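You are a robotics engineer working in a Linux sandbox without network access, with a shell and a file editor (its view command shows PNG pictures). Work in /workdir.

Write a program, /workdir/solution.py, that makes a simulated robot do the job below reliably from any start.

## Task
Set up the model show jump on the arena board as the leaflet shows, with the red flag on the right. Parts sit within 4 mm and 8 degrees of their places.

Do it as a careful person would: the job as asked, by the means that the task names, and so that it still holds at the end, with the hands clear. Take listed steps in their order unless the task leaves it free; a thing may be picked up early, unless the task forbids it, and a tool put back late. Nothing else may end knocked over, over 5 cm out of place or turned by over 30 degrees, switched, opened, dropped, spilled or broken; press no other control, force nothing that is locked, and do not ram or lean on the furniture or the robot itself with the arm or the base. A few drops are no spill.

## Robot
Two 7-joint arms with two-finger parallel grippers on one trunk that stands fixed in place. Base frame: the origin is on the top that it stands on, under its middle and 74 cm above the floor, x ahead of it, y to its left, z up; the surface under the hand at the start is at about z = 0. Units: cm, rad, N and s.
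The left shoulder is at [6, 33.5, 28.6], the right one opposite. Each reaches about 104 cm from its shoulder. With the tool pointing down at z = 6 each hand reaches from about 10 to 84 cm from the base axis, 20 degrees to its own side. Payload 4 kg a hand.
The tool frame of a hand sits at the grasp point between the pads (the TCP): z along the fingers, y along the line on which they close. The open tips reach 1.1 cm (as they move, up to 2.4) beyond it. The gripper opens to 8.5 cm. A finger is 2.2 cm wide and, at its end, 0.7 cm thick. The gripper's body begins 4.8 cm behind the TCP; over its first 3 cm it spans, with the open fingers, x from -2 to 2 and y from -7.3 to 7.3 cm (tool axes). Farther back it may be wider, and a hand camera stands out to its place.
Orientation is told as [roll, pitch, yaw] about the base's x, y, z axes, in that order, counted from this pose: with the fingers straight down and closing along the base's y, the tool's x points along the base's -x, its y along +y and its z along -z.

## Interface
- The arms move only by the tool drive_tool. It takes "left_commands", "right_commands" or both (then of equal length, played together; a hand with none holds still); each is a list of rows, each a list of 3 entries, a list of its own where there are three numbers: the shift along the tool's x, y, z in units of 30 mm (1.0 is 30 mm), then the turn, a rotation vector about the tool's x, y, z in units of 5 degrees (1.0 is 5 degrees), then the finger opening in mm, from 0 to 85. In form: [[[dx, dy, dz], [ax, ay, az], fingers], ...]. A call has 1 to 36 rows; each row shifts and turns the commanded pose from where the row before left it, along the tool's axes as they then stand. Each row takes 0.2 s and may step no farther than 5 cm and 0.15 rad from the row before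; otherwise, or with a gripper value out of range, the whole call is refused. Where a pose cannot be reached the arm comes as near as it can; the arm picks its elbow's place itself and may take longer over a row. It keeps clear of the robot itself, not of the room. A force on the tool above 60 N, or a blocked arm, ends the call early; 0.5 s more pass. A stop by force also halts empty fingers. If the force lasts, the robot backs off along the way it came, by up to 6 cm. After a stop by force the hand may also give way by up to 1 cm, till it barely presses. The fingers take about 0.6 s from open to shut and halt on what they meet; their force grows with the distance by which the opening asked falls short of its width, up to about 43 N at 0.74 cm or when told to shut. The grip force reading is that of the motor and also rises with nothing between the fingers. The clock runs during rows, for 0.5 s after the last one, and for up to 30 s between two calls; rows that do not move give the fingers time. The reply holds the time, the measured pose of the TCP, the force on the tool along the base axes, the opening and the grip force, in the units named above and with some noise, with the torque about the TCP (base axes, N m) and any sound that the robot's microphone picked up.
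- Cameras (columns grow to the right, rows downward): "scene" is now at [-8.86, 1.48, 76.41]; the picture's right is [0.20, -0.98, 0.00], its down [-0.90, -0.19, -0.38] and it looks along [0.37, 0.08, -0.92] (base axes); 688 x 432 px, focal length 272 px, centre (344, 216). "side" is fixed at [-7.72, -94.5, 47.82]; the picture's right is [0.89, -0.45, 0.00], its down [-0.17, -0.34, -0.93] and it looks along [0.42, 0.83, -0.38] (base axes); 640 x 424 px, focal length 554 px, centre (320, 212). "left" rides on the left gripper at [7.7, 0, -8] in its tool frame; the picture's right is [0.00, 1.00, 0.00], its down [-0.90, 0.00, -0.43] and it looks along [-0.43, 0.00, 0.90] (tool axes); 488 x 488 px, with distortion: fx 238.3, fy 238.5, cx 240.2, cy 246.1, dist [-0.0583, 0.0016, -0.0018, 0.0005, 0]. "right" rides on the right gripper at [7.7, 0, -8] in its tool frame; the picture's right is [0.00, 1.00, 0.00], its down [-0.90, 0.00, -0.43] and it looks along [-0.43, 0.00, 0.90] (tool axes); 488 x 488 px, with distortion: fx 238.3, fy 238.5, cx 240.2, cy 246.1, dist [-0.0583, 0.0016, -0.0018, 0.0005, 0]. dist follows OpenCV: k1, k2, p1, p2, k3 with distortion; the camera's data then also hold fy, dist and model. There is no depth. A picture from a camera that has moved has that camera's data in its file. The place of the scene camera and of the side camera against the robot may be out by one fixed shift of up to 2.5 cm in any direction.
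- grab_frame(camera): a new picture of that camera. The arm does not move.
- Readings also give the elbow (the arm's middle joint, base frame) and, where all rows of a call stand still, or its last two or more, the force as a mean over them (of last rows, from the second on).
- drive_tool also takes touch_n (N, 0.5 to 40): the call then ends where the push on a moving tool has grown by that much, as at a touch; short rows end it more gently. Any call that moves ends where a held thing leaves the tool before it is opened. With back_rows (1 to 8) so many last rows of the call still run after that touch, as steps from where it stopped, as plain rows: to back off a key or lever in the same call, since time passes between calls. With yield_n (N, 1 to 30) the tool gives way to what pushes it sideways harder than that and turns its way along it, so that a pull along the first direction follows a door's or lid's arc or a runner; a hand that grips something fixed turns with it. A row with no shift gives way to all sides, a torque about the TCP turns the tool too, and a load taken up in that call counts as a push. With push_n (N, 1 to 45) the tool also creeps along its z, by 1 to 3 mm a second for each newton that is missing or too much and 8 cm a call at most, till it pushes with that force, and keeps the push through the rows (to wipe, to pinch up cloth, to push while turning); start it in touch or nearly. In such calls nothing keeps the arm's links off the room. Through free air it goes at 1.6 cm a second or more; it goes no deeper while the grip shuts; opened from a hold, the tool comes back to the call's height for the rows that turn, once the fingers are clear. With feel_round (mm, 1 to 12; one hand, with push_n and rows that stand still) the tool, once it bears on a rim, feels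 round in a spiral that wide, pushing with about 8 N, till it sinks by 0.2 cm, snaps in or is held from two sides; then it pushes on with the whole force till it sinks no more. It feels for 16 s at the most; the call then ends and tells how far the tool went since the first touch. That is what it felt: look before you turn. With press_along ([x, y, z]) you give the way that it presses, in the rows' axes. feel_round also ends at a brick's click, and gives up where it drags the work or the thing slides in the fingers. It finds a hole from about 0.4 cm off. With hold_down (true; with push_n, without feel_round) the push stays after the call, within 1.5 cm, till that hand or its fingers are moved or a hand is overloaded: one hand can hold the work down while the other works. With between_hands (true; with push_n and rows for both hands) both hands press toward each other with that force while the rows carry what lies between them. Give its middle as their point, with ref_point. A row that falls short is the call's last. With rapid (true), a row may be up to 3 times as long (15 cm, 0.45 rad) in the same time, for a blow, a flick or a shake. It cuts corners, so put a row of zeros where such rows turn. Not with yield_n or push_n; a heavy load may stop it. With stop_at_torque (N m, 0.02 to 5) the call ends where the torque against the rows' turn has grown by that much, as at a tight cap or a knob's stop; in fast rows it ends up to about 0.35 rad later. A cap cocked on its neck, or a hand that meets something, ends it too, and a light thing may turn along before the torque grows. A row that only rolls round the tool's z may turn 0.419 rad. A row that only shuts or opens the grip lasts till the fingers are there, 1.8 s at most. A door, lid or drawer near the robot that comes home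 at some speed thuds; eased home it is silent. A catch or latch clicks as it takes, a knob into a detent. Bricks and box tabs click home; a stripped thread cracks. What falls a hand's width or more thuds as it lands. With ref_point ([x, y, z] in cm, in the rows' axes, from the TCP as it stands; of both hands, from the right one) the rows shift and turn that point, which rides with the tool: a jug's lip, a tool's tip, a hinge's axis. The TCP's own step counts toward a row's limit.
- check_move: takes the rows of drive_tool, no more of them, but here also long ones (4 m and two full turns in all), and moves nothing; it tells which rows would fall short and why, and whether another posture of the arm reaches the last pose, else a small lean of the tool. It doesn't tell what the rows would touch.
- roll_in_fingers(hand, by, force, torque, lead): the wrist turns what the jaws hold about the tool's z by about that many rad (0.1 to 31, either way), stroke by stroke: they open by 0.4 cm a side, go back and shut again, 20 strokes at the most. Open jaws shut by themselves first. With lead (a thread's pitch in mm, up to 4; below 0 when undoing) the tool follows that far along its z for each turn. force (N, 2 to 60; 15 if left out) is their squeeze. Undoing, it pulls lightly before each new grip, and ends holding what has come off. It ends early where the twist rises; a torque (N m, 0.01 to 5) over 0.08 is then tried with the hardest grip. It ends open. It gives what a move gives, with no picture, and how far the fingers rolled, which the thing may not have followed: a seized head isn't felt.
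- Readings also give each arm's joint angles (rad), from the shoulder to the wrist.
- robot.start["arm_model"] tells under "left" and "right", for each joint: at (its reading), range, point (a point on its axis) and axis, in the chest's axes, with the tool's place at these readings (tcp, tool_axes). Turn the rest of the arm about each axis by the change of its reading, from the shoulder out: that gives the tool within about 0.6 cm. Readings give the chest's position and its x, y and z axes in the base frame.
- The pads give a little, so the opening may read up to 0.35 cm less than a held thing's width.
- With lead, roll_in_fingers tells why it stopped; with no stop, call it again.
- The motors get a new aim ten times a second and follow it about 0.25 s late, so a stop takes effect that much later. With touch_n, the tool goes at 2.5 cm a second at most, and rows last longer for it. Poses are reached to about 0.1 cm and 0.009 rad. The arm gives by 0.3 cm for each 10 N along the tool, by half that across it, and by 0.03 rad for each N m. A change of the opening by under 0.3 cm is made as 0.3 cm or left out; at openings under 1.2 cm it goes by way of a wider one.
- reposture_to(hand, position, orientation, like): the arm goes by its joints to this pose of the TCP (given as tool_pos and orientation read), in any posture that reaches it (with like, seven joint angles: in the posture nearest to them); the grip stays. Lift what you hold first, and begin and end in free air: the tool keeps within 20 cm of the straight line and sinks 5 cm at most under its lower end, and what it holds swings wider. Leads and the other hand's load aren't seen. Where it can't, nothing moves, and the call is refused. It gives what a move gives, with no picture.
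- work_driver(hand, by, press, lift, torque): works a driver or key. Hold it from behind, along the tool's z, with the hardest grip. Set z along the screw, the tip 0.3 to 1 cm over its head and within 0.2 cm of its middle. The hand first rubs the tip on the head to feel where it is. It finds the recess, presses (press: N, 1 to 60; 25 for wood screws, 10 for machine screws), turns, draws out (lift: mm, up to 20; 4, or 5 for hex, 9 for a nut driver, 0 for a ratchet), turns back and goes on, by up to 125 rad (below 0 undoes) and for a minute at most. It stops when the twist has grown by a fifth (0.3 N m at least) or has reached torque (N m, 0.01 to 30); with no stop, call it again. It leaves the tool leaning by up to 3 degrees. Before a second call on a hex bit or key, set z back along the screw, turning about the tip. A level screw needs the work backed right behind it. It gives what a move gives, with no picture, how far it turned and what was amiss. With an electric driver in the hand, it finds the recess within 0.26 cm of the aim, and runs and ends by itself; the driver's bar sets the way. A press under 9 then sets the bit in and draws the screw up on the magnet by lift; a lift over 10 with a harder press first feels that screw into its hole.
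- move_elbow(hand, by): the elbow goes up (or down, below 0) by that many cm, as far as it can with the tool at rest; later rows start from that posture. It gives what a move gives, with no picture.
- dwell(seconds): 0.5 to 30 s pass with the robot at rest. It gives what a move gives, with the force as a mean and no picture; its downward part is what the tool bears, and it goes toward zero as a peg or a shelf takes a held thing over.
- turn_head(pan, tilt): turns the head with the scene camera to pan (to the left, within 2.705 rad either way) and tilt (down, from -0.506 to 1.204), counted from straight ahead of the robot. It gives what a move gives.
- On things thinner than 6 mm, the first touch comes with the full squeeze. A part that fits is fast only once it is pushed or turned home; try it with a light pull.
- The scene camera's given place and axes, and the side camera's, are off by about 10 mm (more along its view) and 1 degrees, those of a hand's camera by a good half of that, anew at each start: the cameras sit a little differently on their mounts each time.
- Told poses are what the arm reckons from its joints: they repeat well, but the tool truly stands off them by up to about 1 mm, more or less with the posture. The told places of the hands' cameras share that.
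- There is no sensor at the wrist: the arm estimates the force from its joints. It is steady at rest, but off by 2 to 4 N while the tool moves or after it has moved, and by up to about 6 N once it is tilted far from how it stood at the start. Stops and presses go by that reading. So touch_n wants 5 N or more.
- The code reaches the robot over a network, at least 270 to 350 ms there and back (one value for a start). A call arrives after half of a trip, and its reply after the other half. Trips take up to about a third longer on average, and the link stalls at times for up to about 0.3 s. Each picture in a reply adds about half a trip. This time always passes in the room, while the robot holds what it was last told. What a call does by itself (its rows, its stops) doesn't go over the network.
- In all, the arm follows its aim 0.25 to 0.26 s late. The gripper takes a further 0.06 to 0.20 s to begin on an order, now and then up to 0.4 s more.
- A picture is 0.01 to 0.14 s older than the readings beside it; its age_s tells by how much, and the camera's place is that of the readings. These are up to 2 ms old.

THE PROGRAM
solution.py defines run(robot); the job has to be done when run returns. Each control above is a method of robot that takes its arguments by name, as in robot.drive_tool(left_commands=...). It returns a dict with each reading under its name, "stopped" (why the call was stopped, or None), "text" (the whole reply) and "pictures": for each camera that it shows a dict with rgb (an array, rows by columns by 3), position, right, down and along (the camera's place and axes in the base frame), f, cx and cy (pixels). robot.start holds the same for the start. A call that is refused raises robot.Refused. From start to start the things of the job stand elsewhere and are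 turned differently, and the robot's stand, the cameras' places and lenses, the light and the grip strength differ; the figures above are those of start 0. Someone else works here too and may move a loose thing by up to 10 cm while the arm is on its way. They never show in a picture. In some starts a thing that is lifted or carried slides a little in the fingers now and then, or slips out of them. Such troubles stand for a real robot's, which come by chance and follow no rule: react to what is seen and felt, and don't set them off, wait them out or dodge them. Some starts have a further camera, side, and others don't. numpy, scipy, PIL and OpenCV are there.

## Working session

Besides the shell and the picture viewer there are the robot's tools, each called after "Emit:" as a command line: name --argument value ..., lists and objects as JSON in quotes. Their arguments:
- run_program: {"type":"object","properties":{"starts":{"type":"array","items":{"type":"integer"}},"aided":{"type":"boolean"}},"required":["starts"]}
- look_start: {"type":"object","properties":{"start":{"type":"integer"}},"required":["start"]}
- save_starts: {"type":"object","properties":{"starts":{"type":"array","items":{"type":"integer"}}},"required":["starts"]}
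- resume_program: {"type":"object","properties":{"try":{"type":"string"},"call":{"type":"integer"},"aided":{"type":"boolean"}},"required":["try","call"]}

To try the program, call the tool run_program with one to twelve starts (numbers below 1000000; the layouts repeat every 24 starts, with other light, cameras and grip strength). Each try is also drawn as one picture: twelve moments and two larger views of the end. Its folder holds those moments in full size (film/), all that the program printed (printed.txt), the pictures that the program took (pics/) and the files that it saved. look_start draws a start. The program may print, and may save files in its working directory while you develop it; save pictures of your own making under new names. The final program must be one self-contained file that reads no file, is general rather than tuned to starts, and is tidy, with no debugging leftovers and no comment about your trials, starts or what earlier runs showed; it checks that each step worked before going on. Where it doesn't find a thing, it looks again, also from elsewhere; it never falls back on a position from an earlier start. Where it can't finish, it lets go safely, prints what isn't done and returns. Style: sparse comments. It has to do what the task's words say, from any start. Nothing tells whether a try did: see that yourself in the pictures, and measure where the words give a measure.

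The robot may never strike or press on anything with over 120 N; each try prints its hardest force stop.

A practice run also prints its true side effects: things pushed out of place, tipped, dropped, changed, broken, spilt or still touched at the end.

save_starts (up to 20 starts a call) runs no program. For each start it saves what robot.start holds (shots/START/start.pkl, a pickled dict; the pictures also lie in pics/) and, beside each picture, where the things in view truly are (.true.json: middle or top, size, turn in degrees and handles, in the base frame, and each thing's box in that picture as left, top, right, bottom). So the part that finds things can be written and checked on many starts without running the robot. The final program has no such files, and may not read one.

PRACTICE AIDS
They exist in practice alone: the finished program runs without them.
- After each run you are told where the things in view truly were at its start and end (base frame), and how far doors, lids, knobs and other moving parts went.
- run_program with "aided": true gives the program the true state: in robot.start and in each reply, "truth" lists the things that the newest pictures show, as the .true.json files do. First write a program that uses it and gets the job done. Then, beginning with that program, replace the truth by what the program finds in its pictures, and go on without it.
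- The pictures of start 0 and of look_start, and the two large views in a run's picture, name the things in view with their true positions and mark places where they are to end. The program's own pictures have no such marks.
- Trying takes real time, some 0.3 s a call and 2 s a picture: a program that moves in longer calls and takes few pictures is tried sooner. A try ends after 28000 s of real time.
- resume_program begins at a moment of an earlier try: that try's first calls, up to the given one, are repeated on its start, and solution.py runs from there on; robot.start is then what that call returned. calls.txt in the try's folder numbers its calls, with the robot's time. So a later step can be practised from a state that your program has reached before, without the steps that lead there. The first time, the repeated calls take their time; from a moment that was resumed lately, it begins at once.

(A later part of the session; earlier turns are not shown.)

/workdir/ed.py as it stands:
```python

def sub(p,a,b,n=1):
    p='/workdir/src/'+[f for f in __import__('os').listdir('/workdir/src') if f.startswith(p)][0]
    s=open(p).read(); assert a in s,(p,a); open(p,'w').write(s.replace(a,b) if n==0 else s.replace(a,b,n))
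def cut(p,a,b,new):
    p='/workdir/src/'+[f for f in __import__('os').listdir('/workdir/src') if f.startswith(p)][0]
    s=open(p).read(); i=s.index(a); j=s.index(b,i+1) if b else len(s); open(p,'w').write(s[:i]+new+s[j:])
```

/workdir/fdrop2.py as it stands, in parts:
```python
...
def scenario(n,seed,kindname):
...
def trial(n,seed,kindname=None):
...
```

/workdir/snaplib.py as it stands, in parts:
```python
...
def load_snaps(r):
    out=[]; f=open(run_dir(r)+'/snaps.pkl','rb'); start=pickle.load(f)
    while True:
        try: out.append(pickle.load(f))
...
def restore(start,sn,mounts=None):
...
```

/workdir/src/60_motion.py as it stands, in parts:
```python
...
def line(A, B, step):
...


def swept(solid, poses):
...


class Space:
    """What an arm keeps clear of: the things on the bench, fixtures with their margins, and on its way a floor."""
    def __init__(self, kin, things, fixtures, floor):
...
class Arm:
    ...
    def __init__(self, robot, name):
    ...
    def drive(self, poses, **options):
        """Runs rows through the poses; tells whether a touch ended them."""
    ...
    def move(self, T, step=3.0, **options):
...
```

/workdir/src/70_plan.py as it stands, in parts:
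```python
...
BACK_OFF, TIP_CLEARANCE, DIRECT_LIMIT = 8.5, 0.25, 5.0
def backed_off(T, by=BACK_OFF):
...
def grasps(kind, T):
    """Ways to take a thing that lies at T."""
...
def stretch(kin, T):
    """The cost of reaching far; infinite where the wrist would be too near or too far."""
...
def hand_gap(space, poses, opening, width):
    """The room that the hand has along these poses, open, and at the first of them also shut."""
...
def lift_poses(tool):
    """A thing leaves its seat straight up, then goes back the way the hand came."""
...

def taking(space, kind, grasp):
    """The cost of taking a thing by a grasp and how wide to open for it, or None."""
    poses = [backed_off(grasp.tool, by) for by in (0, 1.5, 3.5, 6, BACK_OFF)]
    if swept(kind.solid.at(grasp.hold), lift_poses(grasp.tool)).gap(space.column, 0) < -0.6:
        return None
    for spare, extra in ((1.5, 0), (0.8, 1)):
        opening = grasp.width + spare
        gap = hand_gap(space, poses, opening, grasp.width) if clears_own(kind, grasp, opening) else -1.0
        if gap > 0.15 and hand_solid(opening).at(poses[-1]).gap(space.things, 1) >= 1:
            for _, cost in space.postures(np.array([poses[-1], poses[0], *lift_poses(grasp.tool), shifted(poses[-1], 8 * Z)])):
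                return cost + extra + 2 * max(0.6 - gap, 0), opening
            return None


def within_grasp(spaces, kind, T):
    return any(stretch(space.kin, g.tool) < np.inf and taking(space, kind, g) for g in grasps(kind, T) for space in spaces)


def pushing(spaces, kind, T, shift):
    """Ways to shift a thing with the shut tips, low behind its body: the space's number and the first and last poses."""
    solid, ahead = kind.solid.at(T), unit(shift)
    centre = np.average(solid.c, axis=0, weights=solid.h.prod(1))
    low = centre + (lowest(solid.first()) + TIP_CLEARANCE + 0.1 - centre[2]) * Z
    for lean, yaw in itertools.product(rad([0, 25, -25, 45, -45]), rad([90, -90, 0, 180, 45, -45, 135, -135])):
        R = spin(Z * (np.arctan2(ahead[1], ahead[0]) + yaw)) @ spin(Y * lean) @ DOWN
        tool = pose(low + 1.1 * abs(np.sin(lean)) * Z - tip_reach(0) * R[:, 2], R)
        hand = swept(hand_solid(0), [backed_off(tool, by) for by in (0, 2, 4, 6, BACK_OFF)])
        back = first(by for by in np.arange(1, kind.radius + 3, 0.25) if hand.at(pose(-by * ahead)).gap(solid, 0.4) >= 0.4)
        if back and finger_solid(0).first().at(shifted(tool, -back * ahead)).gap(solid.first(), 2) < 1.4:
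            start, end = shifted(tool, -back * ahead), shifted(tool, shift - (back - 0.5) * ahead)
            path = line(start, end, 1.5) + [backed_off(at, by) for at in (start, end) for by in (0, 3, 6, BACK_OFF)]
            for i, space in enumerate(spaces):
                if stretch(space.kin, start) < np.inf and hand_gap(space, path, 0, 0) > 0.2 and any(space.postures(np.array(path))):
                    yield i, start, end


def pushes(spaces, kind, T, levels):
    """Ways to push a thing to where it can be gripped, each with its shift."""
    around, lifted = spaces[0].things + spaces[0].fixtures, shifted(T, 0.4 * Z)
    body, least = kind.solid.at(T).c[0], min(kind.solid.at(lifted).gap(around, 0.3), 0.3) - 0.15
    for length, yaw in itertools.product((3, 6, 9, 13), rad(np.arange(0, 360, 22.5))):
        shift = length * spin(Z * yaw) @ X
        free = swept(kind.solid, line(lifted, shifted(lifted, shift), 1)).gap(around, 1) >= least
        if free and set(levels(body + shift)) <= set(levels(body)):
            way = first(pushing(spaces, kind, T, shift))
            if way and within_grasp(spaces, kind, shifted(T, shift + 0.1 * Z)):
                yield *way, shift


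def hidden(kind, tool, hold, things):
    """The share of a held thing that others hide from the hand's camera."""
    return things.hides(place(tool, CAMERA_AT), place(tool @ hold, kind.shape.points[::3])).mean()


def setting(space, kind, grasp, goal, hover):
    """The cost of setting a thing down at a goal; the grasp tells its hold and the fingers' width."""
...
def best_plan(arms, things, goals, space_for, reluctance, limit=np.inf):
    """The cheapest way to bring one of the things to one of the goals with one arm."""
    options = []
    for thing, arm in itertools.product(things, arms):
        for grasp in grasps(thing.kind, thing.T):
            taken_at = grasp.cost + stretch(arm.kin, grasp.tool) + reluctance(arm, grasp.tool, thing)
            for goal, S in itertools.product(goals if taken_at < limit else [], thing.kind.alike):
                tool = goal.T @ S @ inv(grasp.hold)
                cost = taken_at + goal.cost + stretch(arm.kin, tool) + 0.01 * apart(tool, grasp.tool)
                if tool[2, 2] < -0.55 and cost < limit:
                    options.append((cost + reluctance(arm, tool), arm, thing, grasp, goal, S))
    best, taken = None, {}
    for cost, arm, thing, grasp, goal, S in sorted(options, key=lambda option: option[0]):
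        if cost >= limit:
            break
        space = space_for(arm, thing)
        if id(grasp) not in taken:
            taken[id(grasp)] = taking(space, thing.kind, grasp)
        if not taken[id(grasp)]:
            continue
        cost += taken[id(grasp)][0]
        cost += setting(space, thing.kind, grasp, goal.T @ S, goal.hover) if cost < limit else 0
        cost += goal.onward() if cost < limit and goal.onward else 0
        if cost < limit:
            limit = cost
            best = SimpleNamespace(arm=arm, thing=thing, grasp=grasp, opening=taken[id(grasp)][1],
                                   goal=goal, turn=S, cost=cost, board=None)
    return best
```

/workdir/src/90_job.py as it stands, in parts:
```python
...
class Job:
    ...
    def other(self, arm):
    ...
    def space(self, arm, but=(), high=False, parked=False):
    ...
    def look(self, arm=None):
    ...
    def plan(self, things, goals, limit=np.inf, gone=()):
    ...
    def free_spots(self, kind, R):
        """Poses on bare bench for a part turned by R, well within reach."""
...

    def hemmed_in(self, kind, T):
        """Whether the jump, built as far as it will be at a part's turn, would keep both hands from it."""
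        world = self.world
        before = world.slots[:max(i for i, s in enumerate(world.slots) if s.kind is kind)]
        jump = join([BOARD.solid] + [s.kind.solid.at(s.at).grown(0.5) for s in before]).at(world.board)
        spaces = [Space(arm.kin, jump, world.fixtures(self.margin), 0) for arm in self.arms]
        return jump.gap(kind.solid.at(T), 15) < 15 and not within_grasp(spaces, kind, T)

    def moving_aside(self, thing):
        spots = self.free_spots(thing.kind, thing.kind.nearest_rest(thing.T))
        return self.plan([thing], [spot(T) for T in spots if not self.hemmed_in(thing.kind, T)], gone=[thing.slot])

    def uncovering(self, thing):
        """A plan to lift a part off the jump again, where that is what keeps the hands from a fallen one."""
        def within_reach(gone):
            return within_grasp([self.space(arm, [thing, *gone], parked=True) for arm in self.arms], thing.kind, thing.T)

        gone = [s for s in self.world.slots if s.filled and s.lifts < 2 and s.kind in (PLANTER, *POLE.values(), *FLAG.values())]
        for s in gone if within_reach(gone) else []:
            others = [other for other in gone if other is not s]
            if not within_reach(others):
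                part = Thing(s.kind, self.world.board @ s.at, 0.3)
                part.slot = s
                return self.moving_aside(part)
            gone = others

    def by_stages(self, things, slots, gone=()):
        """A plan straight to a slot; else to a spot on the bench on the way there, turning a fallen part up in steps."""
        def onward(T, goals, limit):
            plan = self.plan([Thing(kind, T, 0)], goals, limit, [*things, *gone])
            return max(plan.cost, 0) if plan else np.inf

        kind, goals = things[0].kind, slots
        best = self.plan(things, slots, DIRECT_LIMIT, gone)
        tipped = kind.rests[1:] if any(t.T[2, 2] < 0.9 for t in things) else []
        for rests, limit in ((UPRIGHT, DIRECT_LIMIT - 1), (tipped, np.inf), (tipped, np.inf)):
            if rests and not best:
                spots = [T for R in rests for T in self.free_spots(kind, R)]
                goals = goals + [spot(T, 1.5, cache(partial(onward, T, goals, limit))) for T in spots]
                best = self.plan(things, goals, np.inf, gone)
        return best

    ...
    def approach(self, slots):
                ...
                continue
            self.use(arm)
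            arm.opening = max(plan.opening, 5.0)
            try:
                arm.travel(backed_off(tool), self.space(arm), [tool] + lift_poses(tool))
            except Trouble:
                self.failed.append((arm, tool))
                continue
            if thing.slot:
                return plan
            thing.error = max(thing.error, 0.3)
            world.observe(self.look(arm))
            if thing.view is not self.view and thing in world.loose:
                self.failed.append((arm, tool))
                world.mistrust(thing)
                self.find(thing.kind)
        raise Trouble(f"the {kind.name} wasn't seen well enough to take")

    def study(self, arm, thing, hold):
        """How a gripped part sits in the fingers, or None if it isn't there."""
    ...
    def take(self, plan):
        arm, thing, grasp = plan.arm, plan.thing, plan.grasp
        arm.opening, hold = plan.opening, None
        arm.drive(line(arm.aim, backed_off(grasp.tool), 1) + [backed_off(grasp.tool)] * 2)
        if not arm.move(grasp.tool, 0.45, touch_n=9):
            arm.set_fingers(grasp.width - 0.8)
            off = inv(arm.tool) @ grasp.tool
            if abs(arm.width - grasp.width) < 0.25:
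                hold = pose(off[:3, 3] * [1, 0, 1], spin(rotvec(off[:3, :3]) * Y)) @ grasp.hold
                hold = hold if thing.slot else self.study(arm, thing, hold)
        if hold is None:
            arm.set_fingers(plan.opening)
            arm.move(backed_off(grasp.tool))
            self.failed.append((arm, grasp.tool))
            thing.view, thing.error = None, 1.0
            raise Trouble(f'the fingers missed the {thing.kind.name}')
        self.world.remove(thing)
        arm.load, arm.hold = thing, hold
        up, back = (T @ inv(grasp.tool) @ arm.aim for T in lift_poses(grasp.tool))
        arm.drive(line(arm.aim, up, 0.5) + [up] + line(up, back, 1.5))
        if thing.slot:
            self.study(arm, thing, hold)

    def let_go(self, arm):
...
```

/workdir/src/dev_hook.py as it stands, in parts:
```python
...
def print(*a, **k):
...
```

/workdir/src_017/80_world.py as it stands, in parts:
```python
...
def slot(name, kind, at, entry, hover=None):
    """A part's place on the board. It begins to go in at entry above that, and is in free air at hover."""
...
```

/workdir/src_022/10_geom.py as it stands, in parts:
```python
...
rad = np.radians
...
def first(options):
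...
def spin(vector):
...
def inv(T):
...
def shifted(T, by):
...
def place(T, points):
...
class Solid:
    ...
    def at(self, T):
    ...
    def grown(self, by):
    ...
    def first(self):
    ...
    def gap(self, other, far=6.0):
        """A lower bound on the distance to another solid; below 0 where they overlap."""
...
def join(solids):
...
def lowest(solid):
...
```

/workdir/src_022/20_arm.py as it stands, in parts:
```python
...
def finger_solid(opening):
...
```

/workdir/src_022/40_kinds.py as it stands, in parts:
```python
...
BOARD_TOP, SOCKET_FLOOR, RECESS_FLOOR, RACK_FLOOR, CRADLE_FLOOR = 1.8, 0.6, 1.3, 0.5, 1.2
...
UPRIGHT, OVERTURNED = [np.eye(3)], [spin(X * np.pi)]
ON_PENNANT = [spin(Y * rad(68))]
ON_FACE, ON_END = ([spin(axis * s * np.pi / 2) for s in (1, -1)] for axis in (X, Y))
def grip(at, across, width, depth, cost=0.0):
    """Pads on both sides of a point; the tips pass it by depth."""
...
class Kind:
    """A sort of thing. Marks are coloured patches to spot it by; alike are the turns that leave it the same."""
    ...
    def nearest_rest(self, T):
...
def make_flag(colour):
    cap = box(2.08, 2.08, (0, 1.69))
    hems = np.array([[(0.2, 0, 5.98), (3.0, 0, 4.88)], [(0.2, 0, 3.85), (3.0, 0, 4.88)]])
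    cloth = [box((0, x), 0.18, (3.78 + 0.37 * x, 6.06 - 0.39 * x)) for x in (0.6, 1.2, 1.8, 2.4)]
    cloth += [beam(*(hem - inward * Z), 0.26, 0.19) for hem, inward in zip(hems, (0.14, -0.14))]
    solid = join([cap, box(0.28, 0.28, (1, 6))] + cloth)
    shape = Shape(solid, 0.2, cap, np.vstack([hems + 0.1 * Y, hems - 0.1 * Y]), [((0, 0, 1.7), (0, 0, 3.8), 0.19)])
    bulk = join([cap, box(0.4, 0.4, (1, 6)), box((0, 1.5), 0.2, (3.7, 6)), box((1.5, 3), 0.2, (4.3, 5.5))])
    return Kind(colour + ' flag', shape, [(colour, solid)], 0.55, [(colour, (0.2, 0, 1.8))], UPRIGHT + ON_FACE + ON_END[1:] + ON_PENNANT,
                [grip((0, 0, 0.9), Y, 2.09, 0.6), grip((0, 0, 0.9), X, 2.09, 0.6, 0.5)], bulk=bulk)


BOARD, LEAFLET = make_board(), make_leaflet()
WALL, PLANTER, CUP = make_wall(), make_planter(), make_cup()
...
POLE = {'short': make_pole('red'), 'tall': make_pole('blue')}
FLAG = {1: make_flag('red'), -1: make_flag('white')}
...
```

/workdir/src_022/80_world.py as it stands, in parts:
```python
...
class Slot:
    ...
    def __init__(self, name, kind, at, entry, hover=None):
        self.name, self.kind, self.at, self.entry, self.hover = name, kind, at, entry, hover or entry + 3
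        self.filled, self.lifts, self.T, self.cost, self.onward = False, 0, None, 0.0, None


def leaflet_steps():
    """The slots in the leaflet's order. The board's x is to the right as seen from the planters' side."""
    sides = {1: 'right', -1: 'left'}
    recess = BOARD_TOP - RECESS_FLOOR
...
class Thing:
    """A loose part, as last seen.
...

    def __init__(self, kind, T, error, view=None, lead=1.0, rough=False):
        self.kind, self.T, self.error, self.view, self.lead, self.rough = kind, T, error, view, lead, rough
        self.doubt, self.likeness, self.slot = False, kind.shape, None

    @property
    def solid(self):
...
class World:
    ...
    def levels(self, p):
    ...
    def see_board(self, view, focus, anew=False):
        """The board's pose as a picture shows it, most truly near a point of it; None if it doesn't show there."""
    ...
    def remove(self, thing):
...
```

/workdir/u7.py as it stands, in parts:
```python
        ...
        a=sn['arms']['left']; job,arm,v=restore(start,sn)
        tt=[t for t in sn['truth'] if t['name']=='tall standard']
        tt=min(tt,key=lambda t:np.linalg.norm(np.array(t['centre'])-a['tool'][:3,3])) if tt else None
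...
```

```bash
cd /workdir && python - <<'EOF'
from ed import *
cut('90','    def uncovering(','    def by_stages(','''    def uncovering(self, thing):
        """A plan to lift a part off the jump again, where that is what keeps the hands from a fallen one."""
        def within_reach(gone):
            return within_grasp([self.space(arm, [thing, thing.slot, *gone], parked=True) for arm in self.arms], thing.kind, thing.T)

        slots = self.world.slots
        gone = [s for s in slots[slots.index(thing.slot) + 1 if thing.slot else 0:] if s.filled and s.lifts < 3]
        needed = [thing.slot] if thing.slot else []
        for s in sorted(gone, key=lambda s: s.kind is PLANTER) if within_reach(gone) else []:
            if any(map(s.covers, needed)) or not within_reach([other for other in gone if other is not s]):
                needed.append(s)
            else:
                gone.remove(s)
        if needed and needed[-1] is not thing.slot:
            part = Thing(needed[-1].kind, self.world.board @ needed[-1].at, 0.3, slot=needed[-1])
            return self.moving_aside(part) or self.uncovering(part)

''')
sub('80',"""        self.filled, self.lifts, self.T, self.cost, self.onward = False, 0, None, 0.0, None
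""","""        self.filled, self.lifts, self.T, self.cost, self.onward = False, 0, None, 0.0, None

    def covers(self, other):
        way_out = swept(other.kind.solid, line(other.at, shifted(other.at, other.hover * Z), 1))
        return way_out.gap(self.kind.solid.at(self.at), 0) < 0
""")
sub('80',"""    def __init__(self, kind, T, error, view=None, lead=1.0, rough=False):
        self.kind, self.T, self.error, self.view, self.lead, self.rough = kind, T, error, view, lead, rough
        self.doubt, self.likeness, self.slot = False, kind.shape, None
""","""    def __init__(self, kind, T, error, view=None, lead=1.0, rough=False, slot=None):
        self.kind, self.T, self.error, self.view, self.lead, self.rough = kind, T, error, view, lead, rough
        self.doubt, self.likeness, self.slot = False, kind.shape, slot
""")
sub('70',"""            taken[id(grasp)] = taking(space, thing.kind, grasp)
""","""            stuck = thing.slot and setting(space, thing.kind, grasp, thing.T, thing.slot.hover) == np.inf
            taken[id(grasp)] = None if stuck else taking(space, thing.kind, grasp)
""")
sub('90',"""            if thing.slot:
                return plan
            thing.error""","""            if thing.slot:
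                board = world.see_board(self.look(arm), thing.slot.at[:3, 3])
                plan.grasp.tool = tool if board is None else board @ thing.slot.at @ inv(plan.grasp.hold)
                return plan
            thing.error""")
sub('90',"""        up, back = (T @ inv(grasp.tool) @ arm.aim for T in lift_poses(grasp.tool))
        arm.drive(line(arm.aim, up, 0.5) + [up] + line(up, back, 1.5))
        if thing.slot:
            self.study(arm, thing, hold)
""","""        if thing.slot:
            self.unsure = [s for s in self.world.slots if s.filled]
            arm.move(shifted(arm.aim, thing.slot.hover * Z), 0.3)
            self.study(arm, thing, hold)
        else:
            up, back = (T @ inv(grasp.tool) @ arm.aim for T in lift_poses(grasp.tool))
            arm.drive(line(arm.aim, up, 0.5) + [up] + line(up, back, 1.5))
""")
EOF
export OMP_NUM_THREADS=1 OPENBLAS_NUM_THREADS=1; (timeout 570 python fdrop2.py 0 1 flag > v/f1.txt 2>&1 &  timeout 570 python fdrop2.py 2 3 flag > v/f2.txt 2>&1; wait); cat v/f1.txt v/f2.txt | sed 's/standard/st/g' | cut -c1-250
```

```text
0 0 FAIL white flag up [1. 0. 0.] [1. 7.] cpu 92 OFF-blue pole>S1:l0 blue pole:l0 OFF-blue pole>S1:l0 blue pole:l0 OFF-blue pole>S1:l0 blue pole:l0 OFF-red pole>S1:l0 red pole:l0 OFF-red pole>S1:l0 red pole:l0 OFF-red pole>S1:l0 red pole:l0 TROUBLE n
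1 0 FAIL red flag up [ 0. -1.  0.] [ 1. -5.] cpu 60 OFF-red pole>S1:l0 red pole:l0 OFF-red pole>S1:l0 red pole:l0 OFF-red pole>S1:l0 red pole:l0 TROUBLE no way
2 0 ok   red flag up [-1.  0.  0.] [ 1. -7.] cpu 2 >S1:l24 :l0
3 0 ok   white flag up [1. 0. 0.] [10. -7.] cpu 20 >S0:l12 >S1:l53 :l12
4 0 ok   white flag up [ 0. -1.  0.] [13. -4.] cpu 17 >S0:r12 >S1:l53 :l0
5 0 ok   red flag up [0. 0. 1.] [-4.  5.] cpu 12 OFF-blue pole>S1:l0 >S1:l0 blue pole:l0 :l0
6 0 ok   white flag up [0. 0. 1.] [-6. -3.] cpu 31 OFF-planter>S1:r0 OFF-red pole>S1:r0 OFF-blue pole>S1:r0 OFF-wall>S1:r0 >S1:r0 wall:r0 planter:r0 red pole:r0 blue pole:r0 :r12
7 0 ok   white flag up [ 0. -1.  0.] [10.  7.] cpu 13 >S0:l24 >S1:l53 :l0
8 0 ok   red flag up [1. 0. 0.] [10. -7.] cpu 16 >S0:l12 >S1:l53 :l0
9 0 ok   white flag up [1. 0. 0.] [-11.   1.] cpu 38 OFF-blue pole>S1:r0 OFF-cup>S1:r0 OFF-tall st>S1:r0 >S0:r45 tall st:r0 cup:r0 blue pole:r0 >S0:r12 >S1:r53 :r0
10 0 ok   red flag up [0. 0. 1.] [-10.   5.] cpu 17 OFF-blue pole>S1:l0 OFF-cup>S1:l0 OFF-tall st>S1:l0 >S1:l12 tall st:l0 cup:l0 blue pole:l0 :l0
11 0 ok   white flag up [1. 0. 0.] [14. -7.] cpu 1 :l37
12 0 ok   red flag up [1. 0. 0.] [9. 5.] cpu 35 OFF-blue pole>S1:l0 OFF-cup>S1:r0 OFF-tall st>S1:r0 >S0:r12 tall st:r0 cup:r0 blue pole:l0 >S0:r0 :r37
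13 0 ok   white flag up [-1.  0.  0.] [7. 4.] cpu 22 OFF-blue pole>S1:l0 OFF-red pole>S1:l0 OFF-cup>S1:r37 >S0:l24 cup:l37 red pole:l0 blue pole:l0 :r24
14 0 ok   white flag up [1. 0. 0.] [2. 6.] cpu 19 OFF-blue pole>S1:l12 >S0:r0 blue pole:r0 :r53
15 0 ok   red flag up [0. 0. 1.] [-2.  4.] cpu 3 :l45
16 0 ok   red flag up [ 0. -1.  0.] [5. 5.] cpu 39 OFF-blue pole>S1:l0 OFF-red pole>S1:r0 >S0:r12 red pole:r0 blue pole:l0 >S0:l12 :l37
17 0 ok   red flag up [-1.  0.  0.] [10.  3.] cpu 19 OFF-blue pole>S1:l0 OFF-cup>S1:l0 OFF-tall st>S1:l0 >S0:l0 tall st:l0 cup:l0 blue pole:l0 :l12
18 0 ok   red flag up [0. 1. 0.] [-9.  2.] cpu 31 OFF-blue pole>S1:l0 OFF-red pole>S1:l0 OFF-wall>S1:l0 >S0:r12 wall:r0 red pole:r0 blue pole:l0 >S0:l0 :l37
19 0 ok   red flag up [-1.  0.  0.] [12. -6.] cpu 3 >S0:l0 :l12
20 0 ok   white flag up [ 0. -1.  0.] [12. -8.] cpu 13 >S0:l0 :l53
21 0 ok   white flag up [0. 1. 0.] [14.  4.] cpu 6 >S0:r37 :r37
0 2 ok   white flag up [0. 1. 0.] [-6.  5.] cpu 26 OFF-blue pole>S1:l0 OFF-red pole>S1:r0 OFF-cup>S1:r0 >S0:r24 cup:r0 red pole:r0 blue pole:l0 >S1:r53 :l0
1 2 ok   white flag up [0. 1. 0.] [-4.  4.] cpu 48 OFF-red pole>S1:l0 OFF-blue pole>S1:l0 OFF-wall>S1:l0 >S0:l0 wall:l0 red pole:l0 blue pole:l0 >S0:l0 >S1:l53 :l0
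2 2 ok   white flag up [0. 1. 0.] [12. -2.] cpu 37 OFF-red pole>S1:l0 OFF-cup>S1:l12 OFF-short st>S1:l12 OFF-blue pole>S1:l0 OFF-wall>S1:l0 >S0:r12 wall:l0 short st:l12 cup:l12 red pole:l0 blue pole:l0 >S1:r53 :l0
3 2 ok   red flag up [0. 0. 1.] [-11.   6.] cpu 20 OFF-blue pole>S1:l0 >S1:l37 blue pole:l0 :l0
4 2 FAIL red flag up [ 0. -1.  0.] [ 9. -6.] cpu 76 OFF-red pole>S1:l0 red pole:l0 OFF-red pole>S1:l0 red pole:l0 OFF-red pole>S1:l0 red pole:l0 TROUBLE no way
5 2 ok   white flag up [0. 1. 0.] [11.  8.] cpu 51 OFF-red flag>S1:l0 OFF-blue pole>S1:l0 OFF-cup>S1:l0 OFF-tall st>S1:l0 >S0:l0 tall st:l0 cup:l0 blue pole:l0 red flag:l0 >S0:r12 >S1:l53 :l0
6 2 ok   white flag up [ 0. -1.  0.] [10.  5.] cpu 50 OFF-red flag>S1:l0 OFF-blue pole>S1:l0 OFF-cup>S1:l0 OFF-tall st>S1:l0 >S0:l12 tall st:l0 cup:l0 blue pole:l0 red flag:l0 >S0:l0 >S1:r53 :l0
7 2 ok   red flag up [0. 0. 1.] [-15.   3.] cpu 35 OFF-blue pole>S1:l0 OFF-cup>S1:l0 OFF-tall st>S1:l0 >S1:l37 tall st:l0 cup:l0 blue pole:l0 :r0
8 2 ok   red flag up [-1.  0.  0.] [12. -7.] cpu 2 >S0:l0 :l12
9 2 FAIL white flag up [ 0. -1.  0.] [ 8. -4.] cpu 149 OFF-red pole>S1:r0 red pole:r0 OFF-red pole>S1:r0 red pole:r0 OFF-red pole>S1:r0 red pole:r0 TROUBLE no way
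10 2 ok   white flag up [0. 1. 0.] [5. 6.] cpu 14 OFF-blue pole>S1:l0 >S0:l12 blue pole:l0 >S1:l53 :l0
11 2 ok   white flag up [0. 0. 1.] [10.  4.] cpu 27 OFF-red flag>S1:l0 OFF-blue pole>S1:l0 OFF-cup>S1:l0 OFF-tall st>S1:l0 >S1:l12 tall st:l0 cup:l0 blue pole:l0 red flag:l0 :r0
12 2 ok   white flag up [1. 0. 0.] [-6. -8.] cpu 17 PUSH6 >S0:r0 :l37
```

```bash
cd /workdir && export OMP_NUM_THREADS=1 OPENBLAS_NUM_THREADS=1; cat > w3.py <<'EOF'
from fdrop2 import *
for n,seed in ((0,0),(1,0),(4,2),(9,2)):
    f,job,kind,T,i=scenario(n,seed,'flag'); w=job.world; th=w.loose[-1]
    for s in w.slots:
        if s.kind is POLE['short'] or (n==0 and s.kind is POLE['tall']): s.filled=False
    sp=[job.space(a,[th],parked=True) for a in job.arms]
    ok=[(g,k) for g in grasps(kind,T) for k,s in enumerate(sp) if stretch(s.kin,g.tool)<np.inf and taking(s,kind,g)]
    spots=job.free_spots(kind,kind.nearest_rest(T))
    print(n,seed,'hemmed',job.hemmed_in(kind,T),'grasps',len(ok),'spots',len(spots),sum(not job.hemmed_in(kind,S) for S in spots),'aside',bool(job.moving_aside(th)))
    for g,k in ok[:4]:
        tool=spots[0]@inv(g.hold)
        print('   tilt %.0f'%np.degrees(np.arccos(-g.tool[2,2])),'down %.2f'%tool[2,2],'low there %.2f here %.2f'%(lowest(finger_solid(g.width+0.8).at(tool)),lowest(finger_solid(g.width+0.8).at(g.tool))-1.8),[round(setting(sp[k],kind,g,S,4.0),1) for S in spots[:6]])
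    if not ok:
        t0=time.time(); p=job.uncovering(th); print('   uncover',p and p.thing.kind.name,time.time()-t0)
EOF
python w3.py
```

```text
0 0 hemmed False grasps 40 spots 25 25 aside True
   tilt 0 down -1.00 low there 0.49 here 0.51 [np.float64(0.0), np.float64(0.0), np.float64(0.0), np.float64(0.0), np.float64(0.0), np.float64(0.0)]
   tilt 0 down -1.00 low there 0.49 here 0.51 [np.float64(0.0), inf, np.float64(0.6), np.float64(1.0), inf, inf]
   tilt 0 down -1.00 low there 0.84 here 0.86 [np.float64(0.0), np.float64(0.0), np.float64(0.0), np.float64(0.0), np.float64(0.0), np.float64(0.0)]
   tilt 0 down -1.00 low there 0.84 here 0.86 [np.float64(0.0), inf, np.float64(0.6), np.float64(1.0), inf, inf]
1 0 hemmed True grasps 0 spots 23 23 aside False
   uncover None 5.16651725769043
4 2 hemmed True grasps 0 spots 27 27 aside False
   uncover None 6.397082805633545
9 2 hemmed True grasps 0 spots 21 21 aside False
   uncover None 17.861444234848022
```

```bash
cd /workdir && export OMP_NUM_THREADS=1 OPENBLAS_NUM_THREADS=1; cat > w3.py <<'EOF'
from fdrop2 import *
pu=Job.uncovering; pm=Job.moving_aside
def unc(self,t,*a):
    print('   uncovering',t.slot.name if t.slot else t.kind.name); return pu(self,t,*a)
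def mov(self,t):
    r=pm(self,t); print('   aside',t.slot.name if t.slot else t.kind.name,bool(r))
    if not r and t.slot:
        sp=[self.space(a,[t,t.slot],parked=True) for a in self.arms]
        ok=[(g,k) for g in grasps(t.kind,t.T) for k,s in enumerate(sp) if stretch(s.kin,g.tool)<np.inf and taking(s,t.kind,g)]
        print('      grasps',len(ok),[(g.width,round(np.degrees(np.arccos(-g.tool[2,2]))),round(float(setting(sp[k],t.kind,g,t.T,t.slot.hover)),1)) for g,k in ok[:8]])
    return r
Job.uncovering=unc; Job.moving_aside=mov
for n,seed in ((1,0),(4,2),(9,2)):
    f,job,kind,T,i=scenario(n,seed,'flag'); w=job.world; th=w.loose[-1]
    for s in w.slots:
        if s.kind is POLE['short']: s.filled=False
    print(n,seed,(inv(w.board)@T).round(1)[:3].tolist()); job.uncovering(th)
EOF
python w3.py
```

```text
1 0 [[1.0, 0.0, 0.0, -0.1], [-0.0, 0.0, 1.0, -7.9], [0.0, -1.0, 0.0, 2.9]]
   uncovering red flag
   aside the left planter False
      grasps 6 [(2.2, 0, inf), (2.2, 0, inf), (2.2, 0, inf), (2.2, 0, inf), (2.2, 0, inf), (2.2, 0, inf)]
   uncovering the left planter
4 2 [[-1.0, 0.0, 0.2, 9.1], [-0.2, -0.0, -1.0, -3.2], [0.0, -1.0, 0.0, 2.9]]
   uncovering red flag
   aside the right planter False
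      grasps 4 [(2.2, 0, inf), (2.2, 0, inf), (2.2, 0, inf), (2.2, 0, inf)]
   uncovering the right planter
9 2 [[-0.0, 0.0, 1.0, 4.8], [-1.0, -0.0, -0.0, -2.8], [0.0, -1.0, 0.0, 2.9]]
   uncovering white flag
   aside the right planter False
      grasps 4 [(2.2, 0, inf), (2.2, 0, inf), (2.2, 0, inf), (2.2, 0, inf)]
   uncovering the right planter
```

```bash
cd /workdir && export OMP_NUM_THREADS=1 OPENBLAS_NUM_THREADS=1; cat > w4.py <<'EOF'
from fdrop2 import *
for n,seed,j in ((1,0,2),(4,2,1),(9,2,1)):
    f,job,kind,T,i=scenario(n,seed,'flag'); w=job.world; th=w.loose[-1]
    for s in w.slots:
        if s.kind is POLE['short']: s.filled=False
    s=w.slots[j]; t=Thing(s.kind,w.board@s.at,0.3,slot=s)
    sp=[job.space(a,[t,t.slot],parked=True) for a in job.arms]
    ok=[(g,k) for g in grasps(t.kind,t.T) for k,s in enumerate(sp) if stretch(s.kin,g.tool)<np.inf and taking(s,t.kind,g)]
    for g,k in ok[:2]:
        tool=g.tool
        print(n,taking(sp[k],t.kind,g),[round(hand_gap(sp[k],[shifted(tool,by*Z)],g.width+0.8,g.width),2) for by in (0,1.2,1.5,2.5,3.5,4.5,6,7,8.5)],[round(hand_gap(sp[k],[shifted(tool,by*Z)],g.width+1.5,g.width),2) for by in (0,1.2,1.5,2.5,3.5,4.5,6,7,8.5)])
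EOF
python w4.py
```

```text
1 (np.float64(0.8643471066694806), 3.7) [np.float64(0.1), 1, 1, 1, 1, 1, 1, 1, 1] [np.float64(0.17), 1, 1, 1, 1, 1, 1, 1, 1]
1 (np.float64(1.0643471066694805), 3.7) [np.float64(0.1), 1, 1, 1, 1, 1, 1, 1, 1] [np.float64(0.17), 1, 1, 1, 1, 1, 1, 1, 1]
4 (np.float64(0.8643471066694797), 3.7) [np.float64(0.1), np.float64(0.72), 1, 1, 1, 1, 1, 1, 1] [np.float64(0.17), np.float64(0.72), 1, 1, 1, 1, 1, 1, 1]
4 (np.float64(1.2643471066694798), 3.7) [np.float64(0.1), np.float64(0.72), 1, 1, 1, 1, 1, 1, 1] [np.float64(0.17), np.float64(0.72), 1, 1, 1, 1, 1, 1, 1]
9 (np.float64(0.8643471066694797), 3.7) [np.float64(0.1), np.float64(0.68), np.float64(0.68), 1, 1, 1, 1, 1, 1] [np.float64(0.17), np.float64(0.68), np.float64(0.68), 1, 1, 1, 1, 1, 1]
9 (np.float64(0.8643471066694797), 3.7) [np.float64(0.1), np.float64(0.68), np.float64(0.68), 1, 1, 1, 1, 1, 1] [np.float64(0.17), np.float64(0.68), np.float64(0.68), 1, 1, 1, 1, 1, 1]
```

```bash
cd /workdir && python - <<'EOF'
from ed import *
sub('70',"""            stuck = thing.slot and setting(space, thing.kind, grasp, thing.T, thing.slot.hover) == np.inf
            taken[id(grasp)] = None if stuck else taking(space, thing.kind, grasp)
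""","""            taken[id(grasp)] = taking(space, thing.kind, grasp, thing.slot)
""")
sub('70',"""def taking(space, kind, grasp):
    \"\"\"The cost of taking a thing by a grasp and how wide to open for it, or None.\"\"\"
    poses = [backed_off(grasp.tool, by) for by in (0, 1.5, 3.5, 6, BACK_OFF)]
""","""def taking(space, kind, grasp, slot=None):
    \"\"\"The cost of taking a thing by a grasp and how wide to open for it, or None. Out of a slot it goes straight up.\"\"\"
    poses = [backed_off(grasp.tool, by) for by in (0, 1.5, 3.5, 6, BACK_OFF)]
    way_up = line(grasp.tool, shifted(grasp.tool, slot.hover * Z), 1.5) if slot else []
""")
sub('70',"gap = hand_gap(space, poses, opening, grasp.width) if clears_own","gap = hand_gap(space, poses + way_up, opening, grasp.width) if clears_own")
sub('70',"""def within_grasp(spaces, kind, T):
    return any(stretch(space.kin, g.tool) < np.inf and taking(space, kind, g) for""","""def within_grasp(spaces, kind, T, slot=None):
    return any(stretch(space.kin, g.tool) < np.inf and taking(space, kind, g, slot) for""")
cut('90','    def uncovering(','    def by_stages(','''    def uncovering(self, thing, kept=()):
        """A plan to lift a part off the jump again, where that is what keeps the hands from a fallen one."""
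        def within_reach(gone):
            spaces = [self.space(arm, [thing, thing.slot, *gone], parked=True) for arm in self.arms]
            return within_grasp(spaces, thing.kind, thing.T, thing.slot)

        later = self.world.slots[self.world.slots.index(thing.slot) + 1 if thing.slot else 0:]
        gone, needed = [s for s in later if s.filled and s.lifts < 3 and s not in kept], [thing.slot] if thing.slot else []
        for s in sorted(gone, key=lambda s: s.kind is PLANTER) if within_reach(gone) else []:
            if any(map(s.covers, needed)) or not within_reach([other for other in gone if other is not s]):
                needed.append(s)
            else:
                gone.remove(s)
        top = needed[-1] if needed else thing.slot
        if top is not thing.slot:
            part = Thing(top.kind, self.world.board @ top.at, 0.3, slot=top)
            free = not any(s.filled and s.covers(top) for s in self.world.slots[self.world.slots.index(top) + 1:])
            return free and (self.moving_aside(part) or self.uncovering(part)) or self.uncovering(thing, [*kept, top])

''')
cut('90','    def hemmed_in(','    def moving_aside(','''    def hemmed_in(self, kind, T):
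        """Whether a part lies on the board, or so near that the jump, built as far as its turn, would keep both hands from it."""
        world = self.world
        before = world.slots[:max(i for i, s in enumerate(world.slots) if s.kind is kind)]
        jump = join([BOARD.solid] + [s.kind.solid.at(s.at).grown(0.5) for s in before]).at(world.board)
        spaces = [Space(arm.kin, jump, self.space(arm, parked=True).fixtures, 0) for arm in self.arms]
        on_board = BOARD_TOP in world.levels(place(T, kind.middle))
        return on_board or jump.gap(kind.solid.at(T), 15) < 15 and not within_grasp(spaces, kind, T)

''')
EOF
cat > w5.py <<'EOF'
from fdrop2 import *
w=World()
for i,a in enumerate(w.slots): print(a.name,'<-',[b.name[4:] for b in w.slots[i+1:] if b.covers(a)])
for n,seed in ((0,0),(1,0),(4,2),(9,2)): trial(n,seed,'flag')
EOF
export OMP_NUM_THREADS=1 OPENBLAS_NUM_THREADS=1; python w5.py | sed 's/standard/st/g' | cut -c1-250
```

```text
the wall <- ['red pole']
the right planter <- []
the left planter <- []
the right short st <- ['cup on the right short st']
the left short st <- ['cup on the left short st']
the right tall st <- ['cup on the right tall st', 'red flag']
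the left tall st <- ['cup on the left tall st', 'white flag']
the cup on the right short st <- ['red pole']
the cup on the left short st <- ['red pole']
the cup on the right tall st <- ['blue pole', 'red flag']
the cup on the left tall st <- ['blue pole', 'white flag']
the red pole <- []
the blue pole <- []
the red flag <- []
the white flag <- []
0 0 ok   white flag up [1. 0. 0.] [1. 7.] cpu 25 OFF-blue pole>S1:l0 >S0:l0 blue pole:l0 >S0:l0 >S1:r53 :l0
1 0 ok   red flag up [ 0. -1.  0.] [ 1. -5.] cpu 30 OFF-red pole>S1:l0 OFF-planter>S1:r0 OFF-planter>S1:r0 >S0:r0 planter:r0 planter:r0 red pole:r0 >S0:r0 :r37
4 2 ok   red flag up [ 0. -1.  0.] [ 9. -6.] cpu 22 OFF-red pole>S1:l0 OFF-planter>S1:r0 >S0:r12 planter:r0 red pole:r0 :r37
9 2 ok   white flag up [ 0. -1.  0.] [ 8. -4.] cpu 61 OFF-red pole>S1:r0 OFF-planter>S1:r0 OFF-blue pole>S1:r0 OFF-wall>S1:r0 >S0:r0 wall:r12 planter:r0 red pole:r0 blue pole:r0 :r37
```

```bash
cd /workdir && ./build.sh dev src/dev_resume.py; export OMP_NUM_THREADS=1 OPENBLAS_NUM_THREADS=1; (nohup sh -c 'python fdrop2.py 3 5 flag > v/f1.txt 2>&1; python fdrop2.py 0 2 cup > v/f2.txt 2>&1;  python fdrop2.py 0 1 standard > v/f3.txt 2>&1; python fdrop2.py 0 1 pole > v/f4.txt 2>&1' >/dev/null 2>&1 &)
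```

```text
2584 solution.py
```

Emit:
resume_program --try "038_start1307" --call 357 --aided true

```text
start 1307: the program ran to its end; ended at 1246 s after 98 calls; force stops 0; side effects: none; picture: runs/040_start1307/film.png
truly, at the start (base frame, cm): arena board middle [32.1, 11.3, 0.9], turned 9.0 degrees; short standard middle [44.7, 46.8, 6.6], turned -101.0 degrees; jump cup middle [25.2, -6.7, 0.8], turned 164.0 degrees; short standard middle [42.6, 35.8, 6.6], turned -101.0 degrees; jump cup middle [43.1, -27.4, 0.8], turned -50.0 degrees; red striped pole middle [22.2, 42.0, 1.8], turned -78.0 degrees; tall standard middle [45.8, 52.3, 8.6], turned -101.0 degrees; jump cup middle [31.5, -10.6, 0.8], turned 25.0 degrees; tall standard middle [43.7, 41.3, 8.6], turned -101.0 degrees; jump cup middle [39.4, -5.0, 0.8], turned 30.0 degrees; blue striped pole middle [27.1, 43.0, 1.8], turned -78.0 degrees; brick wall middle [20.7, -25.9, 2.5], turned -100.0 degrees; flower planter middle [27.9, -20.6, 1.6], turned -122.0 degrees; white flag middle [48.6, -14.7, 3.0], turned 123.0 degrees; flower planter middle [39.0, -16.4, 1.6], turned 176.0 degrees; red flag middle [41.5, -11.2, 3.0], turned 35.0 degrees
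truly, at the end (base frame, cm): arena board middle [32.2, 11.2, 0.9], turned 8.0 degrees; short standard middle [18.8, 9.4, 6.7], turned -82.0 degrees; jump cup middle [19.9, 9.5, 8.9], turned 8.0 degrees; short standard middle [45.6, 13.1, 6.7], turned -82.0 degrees; jump cup middle [19.0, 15.6, 11.9], turned 7.0 degrees; red striped pole middle [32.2, 11.3, 9.1], turned -172.0 degrees; tall standard middle [18.0, 15.5, 8.7], turned 98.0 degrees; jump cup middle [43.6, 19.1, 11.9], turned -172.0 degrees; tall standard middle [44.7, 19.2, 8.7], turned 98.0 degrees; jump cup middle [44.5, 13.0, 8.9], turned -172.0 degrees; blue striped pole middle [31.3, 17.3, 12.1], turned 8.0 degrees; brick wall middle [32.2, 11.2, 3.8], turned -172.0 degrees; flower planter middle [28.0, 5.1, 2.9], turned -172.0 degrees; white flag middle [48.7, 4.7, 1.7], turned 76.0 degrees; flower planter middle [37.9, 6.4, 2.9], turned -172.0 degrees; red flag middle [45.7, 19.3, 18.4], turned 8.0 degrees
Trying again: no way to take the white flag.
Trying again: no way to take the white flag.
Trying again: no way to take the white flag.
Trying again: no way to take the white flag.
Trying again: no way to take the white flag.
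Trying again: no way to take the white flag.
Trying again: no way to take the white flag.
Trying again: no way to take the white flag.
Stopping: no way to take the white flag.
Not done: the white flag.
```

```bash
cd /workdir && grep -v "travel\|repos\|PIC" runs/040_start1307/log.txt | head -30 | cut -c1-250
```

```text
2/896s observe ('lack', [], []) (0.0s)
8/914s triangulate ('white flag', '[48.82  1.66  1.09] y58.5 t76.6', 'up 0.23', [0.86, 0.89, 0.81], 'lead 1.00') (1.9s)
8/914s choose None (3.1s)
11/940s     drive l push_clear>move 19 [45.15  0.49  2.86] y112.4 t25.2 err [-0.09  0.   -0.19] 0.30 w 0.0 F [0.5, 0.5, 0.4] q [ 0.8  1.1  0.1  1.1  0.1  1.4 -2.8]  
12/943s     drive l push_clear>move 12 [48.34  1.8   2.93] y112.4 t25.2 err [-0.13 -0.02 -0.12] 0.30 w 0.0 F [1.2, 1.0, -1.0] q [ 0.8  1.1  0.1  1.   0.1  1.4 -2.7]  
13/946s     drive l push_clear>move 9 [49.5  -1.62 10.62] y112.4 t25.0 err [-0.13 -0.04 -0.1 ] 0.11 w 0.0 F [0.5, 0.7, -0.7] q [ 0.8  1.1  0.1  0.8  0.1  1.7 -2.7]  
13/946s push_clear (True, 'white flag', '[51.92  2.97  1.09] y58.5 t76.6') (0.6s)
22/967s triangulate ('white flag', '[51.32  2.94  1.25] y67.0 t78.9', 'up 0.19', [0.49, 0.53, 0.46], 'lead 0.50') (1.9s)
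24/973s triangulate ('white flag', '[51.38  3.09  1.02] y76.6 t75.2', 'up 0.26', [0.7, 0.88, 0.76, 0.61], 'lead 1.00') (2.6s)
24/973s choose None (3.0s)
24/973s push_clear (False, 'white flag', '[51.38  3.09  1.02] y76.6 t75.2') (3.5s)
24/973s Trying again: no way to take the white flag.
26/989s observe ('lack', [], [('white flag', '[51.4   3.15  1.03] y76.5 t75.4', 0.19, 1.0)]) (0.4s)
33/1008s triangulate ('white flag', '[51.38  3.1   1.11] y76.2 t75.9', 'up 0.24', [0.88, 0.61, 0.73], 'lead 1.00') (1.8s)
33/1008s choose None (2.9s)
33/1008s push_clear (False, 'white flag', '[51.38  3.1   1.11] y76.2 t75.9') (3.4s)
33/1008s Trying again: no way to take the white flag.
35/1019s observe ('lack', [], [('white flag', '[51.39  3.16  1.02] y75.8 t75.9', 0.18, 1.0)]) (0.4s)
45/1040s triangulate ('white flag', '[51.37  3.09  1.1 ] y75.0 t78.0', 'up 0.21', [0.78, 0.89, 0.83], 'lead 1.00') (2.0s)
45/1040s choose None (3.0s)
45/1040s push_clear (False, 'white flag', '[51.37  3.09  1.1 ] y75.0 t78.0') (3.4s)
45/1040s Trying again: no way to take the white flag.
47/1051s observe ('lack', [], [('white flag', '[51.45  3.12  1.02] y75.6 t77.7', 0.2, 1.0)]) (0.4s)
53/1064s triangulate ('white flag', '[51.41  3.12  1.06] y75.9 t77.1', 'up 0.22', [0.86, 0.91, 0.81], 'lead 1.00') (2.0s)
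53/1064s choose None (3.0s)
53/1064s push_clear (False, 'white flag', '[51.41  3.12  1.06] y75.9 t77.1') (3.4s)
53/1064s Trying again: no way to take the white flag.
55/1078s observe ('lack', [], [('white flag', '[51.41  3.12  1.03] y74.7 t76.7', 0.18, 1.0)]) (0.3s)
61/1095s triangulate ('white flag', '[51.39  3.1   1.1 ] y75.8 t77.1', 'up 0.22', [0.81, 0.85, 0.91], 'lead 1.00') (1.9s)
61/1095s choose None (3.0s)
```

```bash
cd /workdir && python - <<'EOF'
from ed import *
cut('70','def within_grasp(','def pushing(','''def open_grasps(spaces, kind, T, slot=None):
    return (g for g in grasps(kind, T) for space in spaces if stretch(space.kin, g.tool) < np.inf and taking(space, kind, g, slot))


''')
cut('70','def pushes(','def hidden(','''def pushes(spaces, kind, T, levels):
    """Ways to push a thing to where it can be gripped, each with its shift; those that open the most grasps first."""
    around, lifted, ways = spaces[0].things + spaces[0].fixtures, shifted(T, 0.4 * Z), []
    body, least = kind.solid.at(T).c[0], min(kind.solid.at(lifted).gap(around, 0.3), 0.3) - 0.15
    for length, yaw in itertools.product((3, 6, 10), rad(np.arange(0, 360, 22.5))):
        shift = length * spin(Z * yaw) @ X
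        free = swept(kind.solid, line(lifted, shifted(lifted, shift), 1)).gap(around, 1) >= least
        way = free and set(levels(body + shift)) <= set(levels(body)) and first(pushing(spaces, kind, T, shift))
        if way:
            ways.append((len(list(itertools.islice(open_grasps(spaces, kind, shifted(T, shift + 0.1 * Z)), 60))), *way, shift))
    return [way for count, *way in sorted(ways, key=lambda way: -way[0]) if count]


''')
sub('90',"and not within_grasp(spaces, kind, T)","and not any(open_grasps(spaces, kind, T))")
sub('90',"return within_grasp(spaces, thing.kind, thing.T, thing.slot)","return any(open_grasps(spaces, thing.kind, thing.T, thing.slot))")
sub('40',"""    return Kind(colour + ' flag', shape, [(colour, solid)], 0.55, [(colour, (0.2, 0, 1.8))], UPRIGHT + ON_FACE + ON_END[1:] + ON_PENNANT,
                [grip((0, 0, 0.9), Y, 2.09, 0.6), grip((0, 0, 0.9), X, 2.09, 0.6, 0.5)], bulk=bulk)
""","""    grips = [grip((0, 0, z), axis, 2.09, 0.6, cost + extra) for axis, cost in ((Y, 0), (X, 0.5)) for z, extra in ((0.9, 0), (0.1, 3))]
    return Kind(colour + ' flag', shape, [(colour, solid)], 0.55, [(colour, (0.2, 0, 1.8))],
                UPRIGHT + ON_FACE + ON_END[1:] + ON_PENNANT, grips, bulk=bulk)
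""")
EOF
cat > w6.py <<'EOF'
from snaplib import *
for r,i in (('039_start1307',3),('039_start1307',7),('040_start1307',9)):
    start,S=load_snaps('/workdir/runs/'+r); sn=S[i+1]; job,arm,v=restore(start,sn); w=job.world
    th=[t for t in w.loose if t.kind is FLAG[-1]][0]
    if r[:3]=='039' and i==3:
        th.T=shifted(th.T,np.array([48.84,1.63,1.07])-th.T[:3,3])
    sp=[job.space(a,[th],parked=True) for a in job.arms]; t0=time.time()
    print(r,(inv(w.board)@th.T)[:3].round(1).tolist(),'grasps',len(list(open_grasps(sp,th.kind,th.T))))
    P=pushes(sp,th.kind,th.T,w.levels); print('   pushes',[(w.board[:3,:3].T@p[-1]).round(1)[:2].tolist() for p in P],'%.0fs'%(time.time()-t0))
EOF
export OMP_NUM_THREADS=1 OPENBLAS_NUM_THREADS=1; python w6.py; cat v/f1.txt | sed 's/standard/st/g' | cut -c1-200 | grep -c ok;  grep FAIL v/f1.txt | cut -c1-250
```

```text
039_start1307 [[0.6, -0.2, -0.7, 15.1], [0.8, 0.1, 0.6, -11.8], [-0.0, -1.0, 0.2, 1.1]] grasps 0
   pushes [] 4s
039_start1307 [[0.5, -0.2, -0.8, 14.2], [0.9, 0.1, 0.5, -11.3], [-0.1, -1.0, 0.3, 1.1]] grasps 0
   pushes [] 5s
040_start1307 [[0.4, -0.2, -0.9, 17.9], [0.9, 0.1, 0.4, -10.7], [-0.0, -1.0, 0.3, 1.0]] grasps 0
   pushes [] 4s
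15
```

```bash
cd /workdir && cat > w7.py <<'EOF'
from snaplib import *
for r,i in (('039_start1307',3),('040_start1307',9)):
    start,S=load_snaps('/workdir/runs/'+r); sn=S[i+1]; job,arm,v=restore(start,sn); w=job.world
    th=[t for t in w.loose if t.kind is FLAG[-1]][0]
    if r[:3]=='039' and i==3:
        th.T=shifted(th.T,np.array([48.84,1.63,1.07])-th.T[:3,3])
    spaces=[job.space(a,[th],parked=True) for a in job.arms]; kind,T=th.kind,th.T
    around, lifted = spaces[0].things + spaces[0].fixtures, shifted(T, 0.4 * Z)
    body, least = kind.solid.at(T).c[0], min(kind.solid.at(lifted).gap(around, 0.3), 0.3) - 0.15
    print(r,'least',least,'levels',w.levels(body), (inv(w.board)@w.leaflet)[:2].round(1).tolist())
    for yaw in rad(np.arange(0,360,22.5)):
        row=[]
        for length in (3,6,10):
            shift=length*spin(Z*yaw)@X
            free=swept(kind.solid, line(lifted, shifted(lifted, shift), 1)).gap(around, 1) >= least
            lv=set(w.levels(body + shift)) <= set(w.levels(body))
            way=first(pushing(spaces,kind,T,shift)) if free else None
            n=len(list(open_grasps(spaces,kind,shifted(T,shift+0.1*Z)))) if free else 0
            row.append('%s%s%s%d'%('F'*int(free),'L'*lv,'W'*bool(way),n))
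        print('  ',(w.board[:3,:3].T@spin(Z*yaw)@X).round(1)[:2],row)
EOF
export OMP_NUM_THREADS=1 OPENBLAS_NUM_THREADS=1; python w7.py
```

```text
039_start1307 least 0.15 levels [0.0] [[-0.2, 1.0, 0.0, 24.1], [-1.0, -0.2, 0.0, 6.0]]
   [ 1.  -0.1] ['L0', 'L0', 'L0']
   [1.  0.2] ['L0', 'L0', 'L0']
   [0.8 0.6] ['0', 'L0', 'L0']
   [0.5 0.9] ['0', 'L0', 'L0']
   [0.1 1. ] ['0', '0', '0']
   [-0.2  1. ] ['0', '0', '0']
   [-0.6  0.8] ['0', '0', '0']
   [-0.9  0.5] ['0', '0', '0']
   [-1.   0.1] ['FL0', 'L0', '0']
   [-1.  -0.2] ['FL87', 'FL144', 'FL153']
   [-0.8 -0.6] ['FL120', 'FL133', 'FL155']
   [-0.5 -0.9] ['FL120', 'FL132', 'FL167']
   [-0.1 -1. ] ['FL116', 'FL135', 'FL162']
   [ 0.2 -1. ] ['FL64', 'FL16', 'FL142']
   [ 0.6 -0.8] ['FL8', 'L0', 'L0']
   [ 0.9 -0.5] ['L0', 'L0', 'L0']
040_start1307 least -0.11733349390040501 levels [0.0] [[-0.2, 1.0, 0.0, 24.1], [-1.0, -0.2, 0.0, 6.0]]
   [ 1.  -0.1] ['L0', 'L0', 'L0']
   [1.  0.2] ['L0', 'L0', 'L0']
   [0.8 0.6] ['L0', 'L0', 'L0']
   [0.5 0.9] ['L0', 'L0', 'L0']
   [0.1 1. ] ['L0', 'L0', 'L0']
   [-0.2  1. ] ['0', '0', '0']
   [-0.6  0.8] ['0', '0', '0']
   [-0.9  0.5] ['0', '0', '0']
   [-1.   0.1] ['0', '0', '0']
   [-1.  -0.2] ['FL0', 'FL30', 'FL129']
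   [-0.8 -0.6] ['FL56', 'FL126', 'FL160']
   [-0.5 -0.9] ['FL90', 'FL136', 'FL160']
   [-0.1 -1. ] ['FL32', 'FL12', 'FL148']
   [ 0.2 -1. ] ['L0', 'L0', 'L0']
   [ 0.6 -0.8] ['L0', 'L0', 'L0']
   [ 0.9 -0.5] ['L0', 'L0', 'L0']
```

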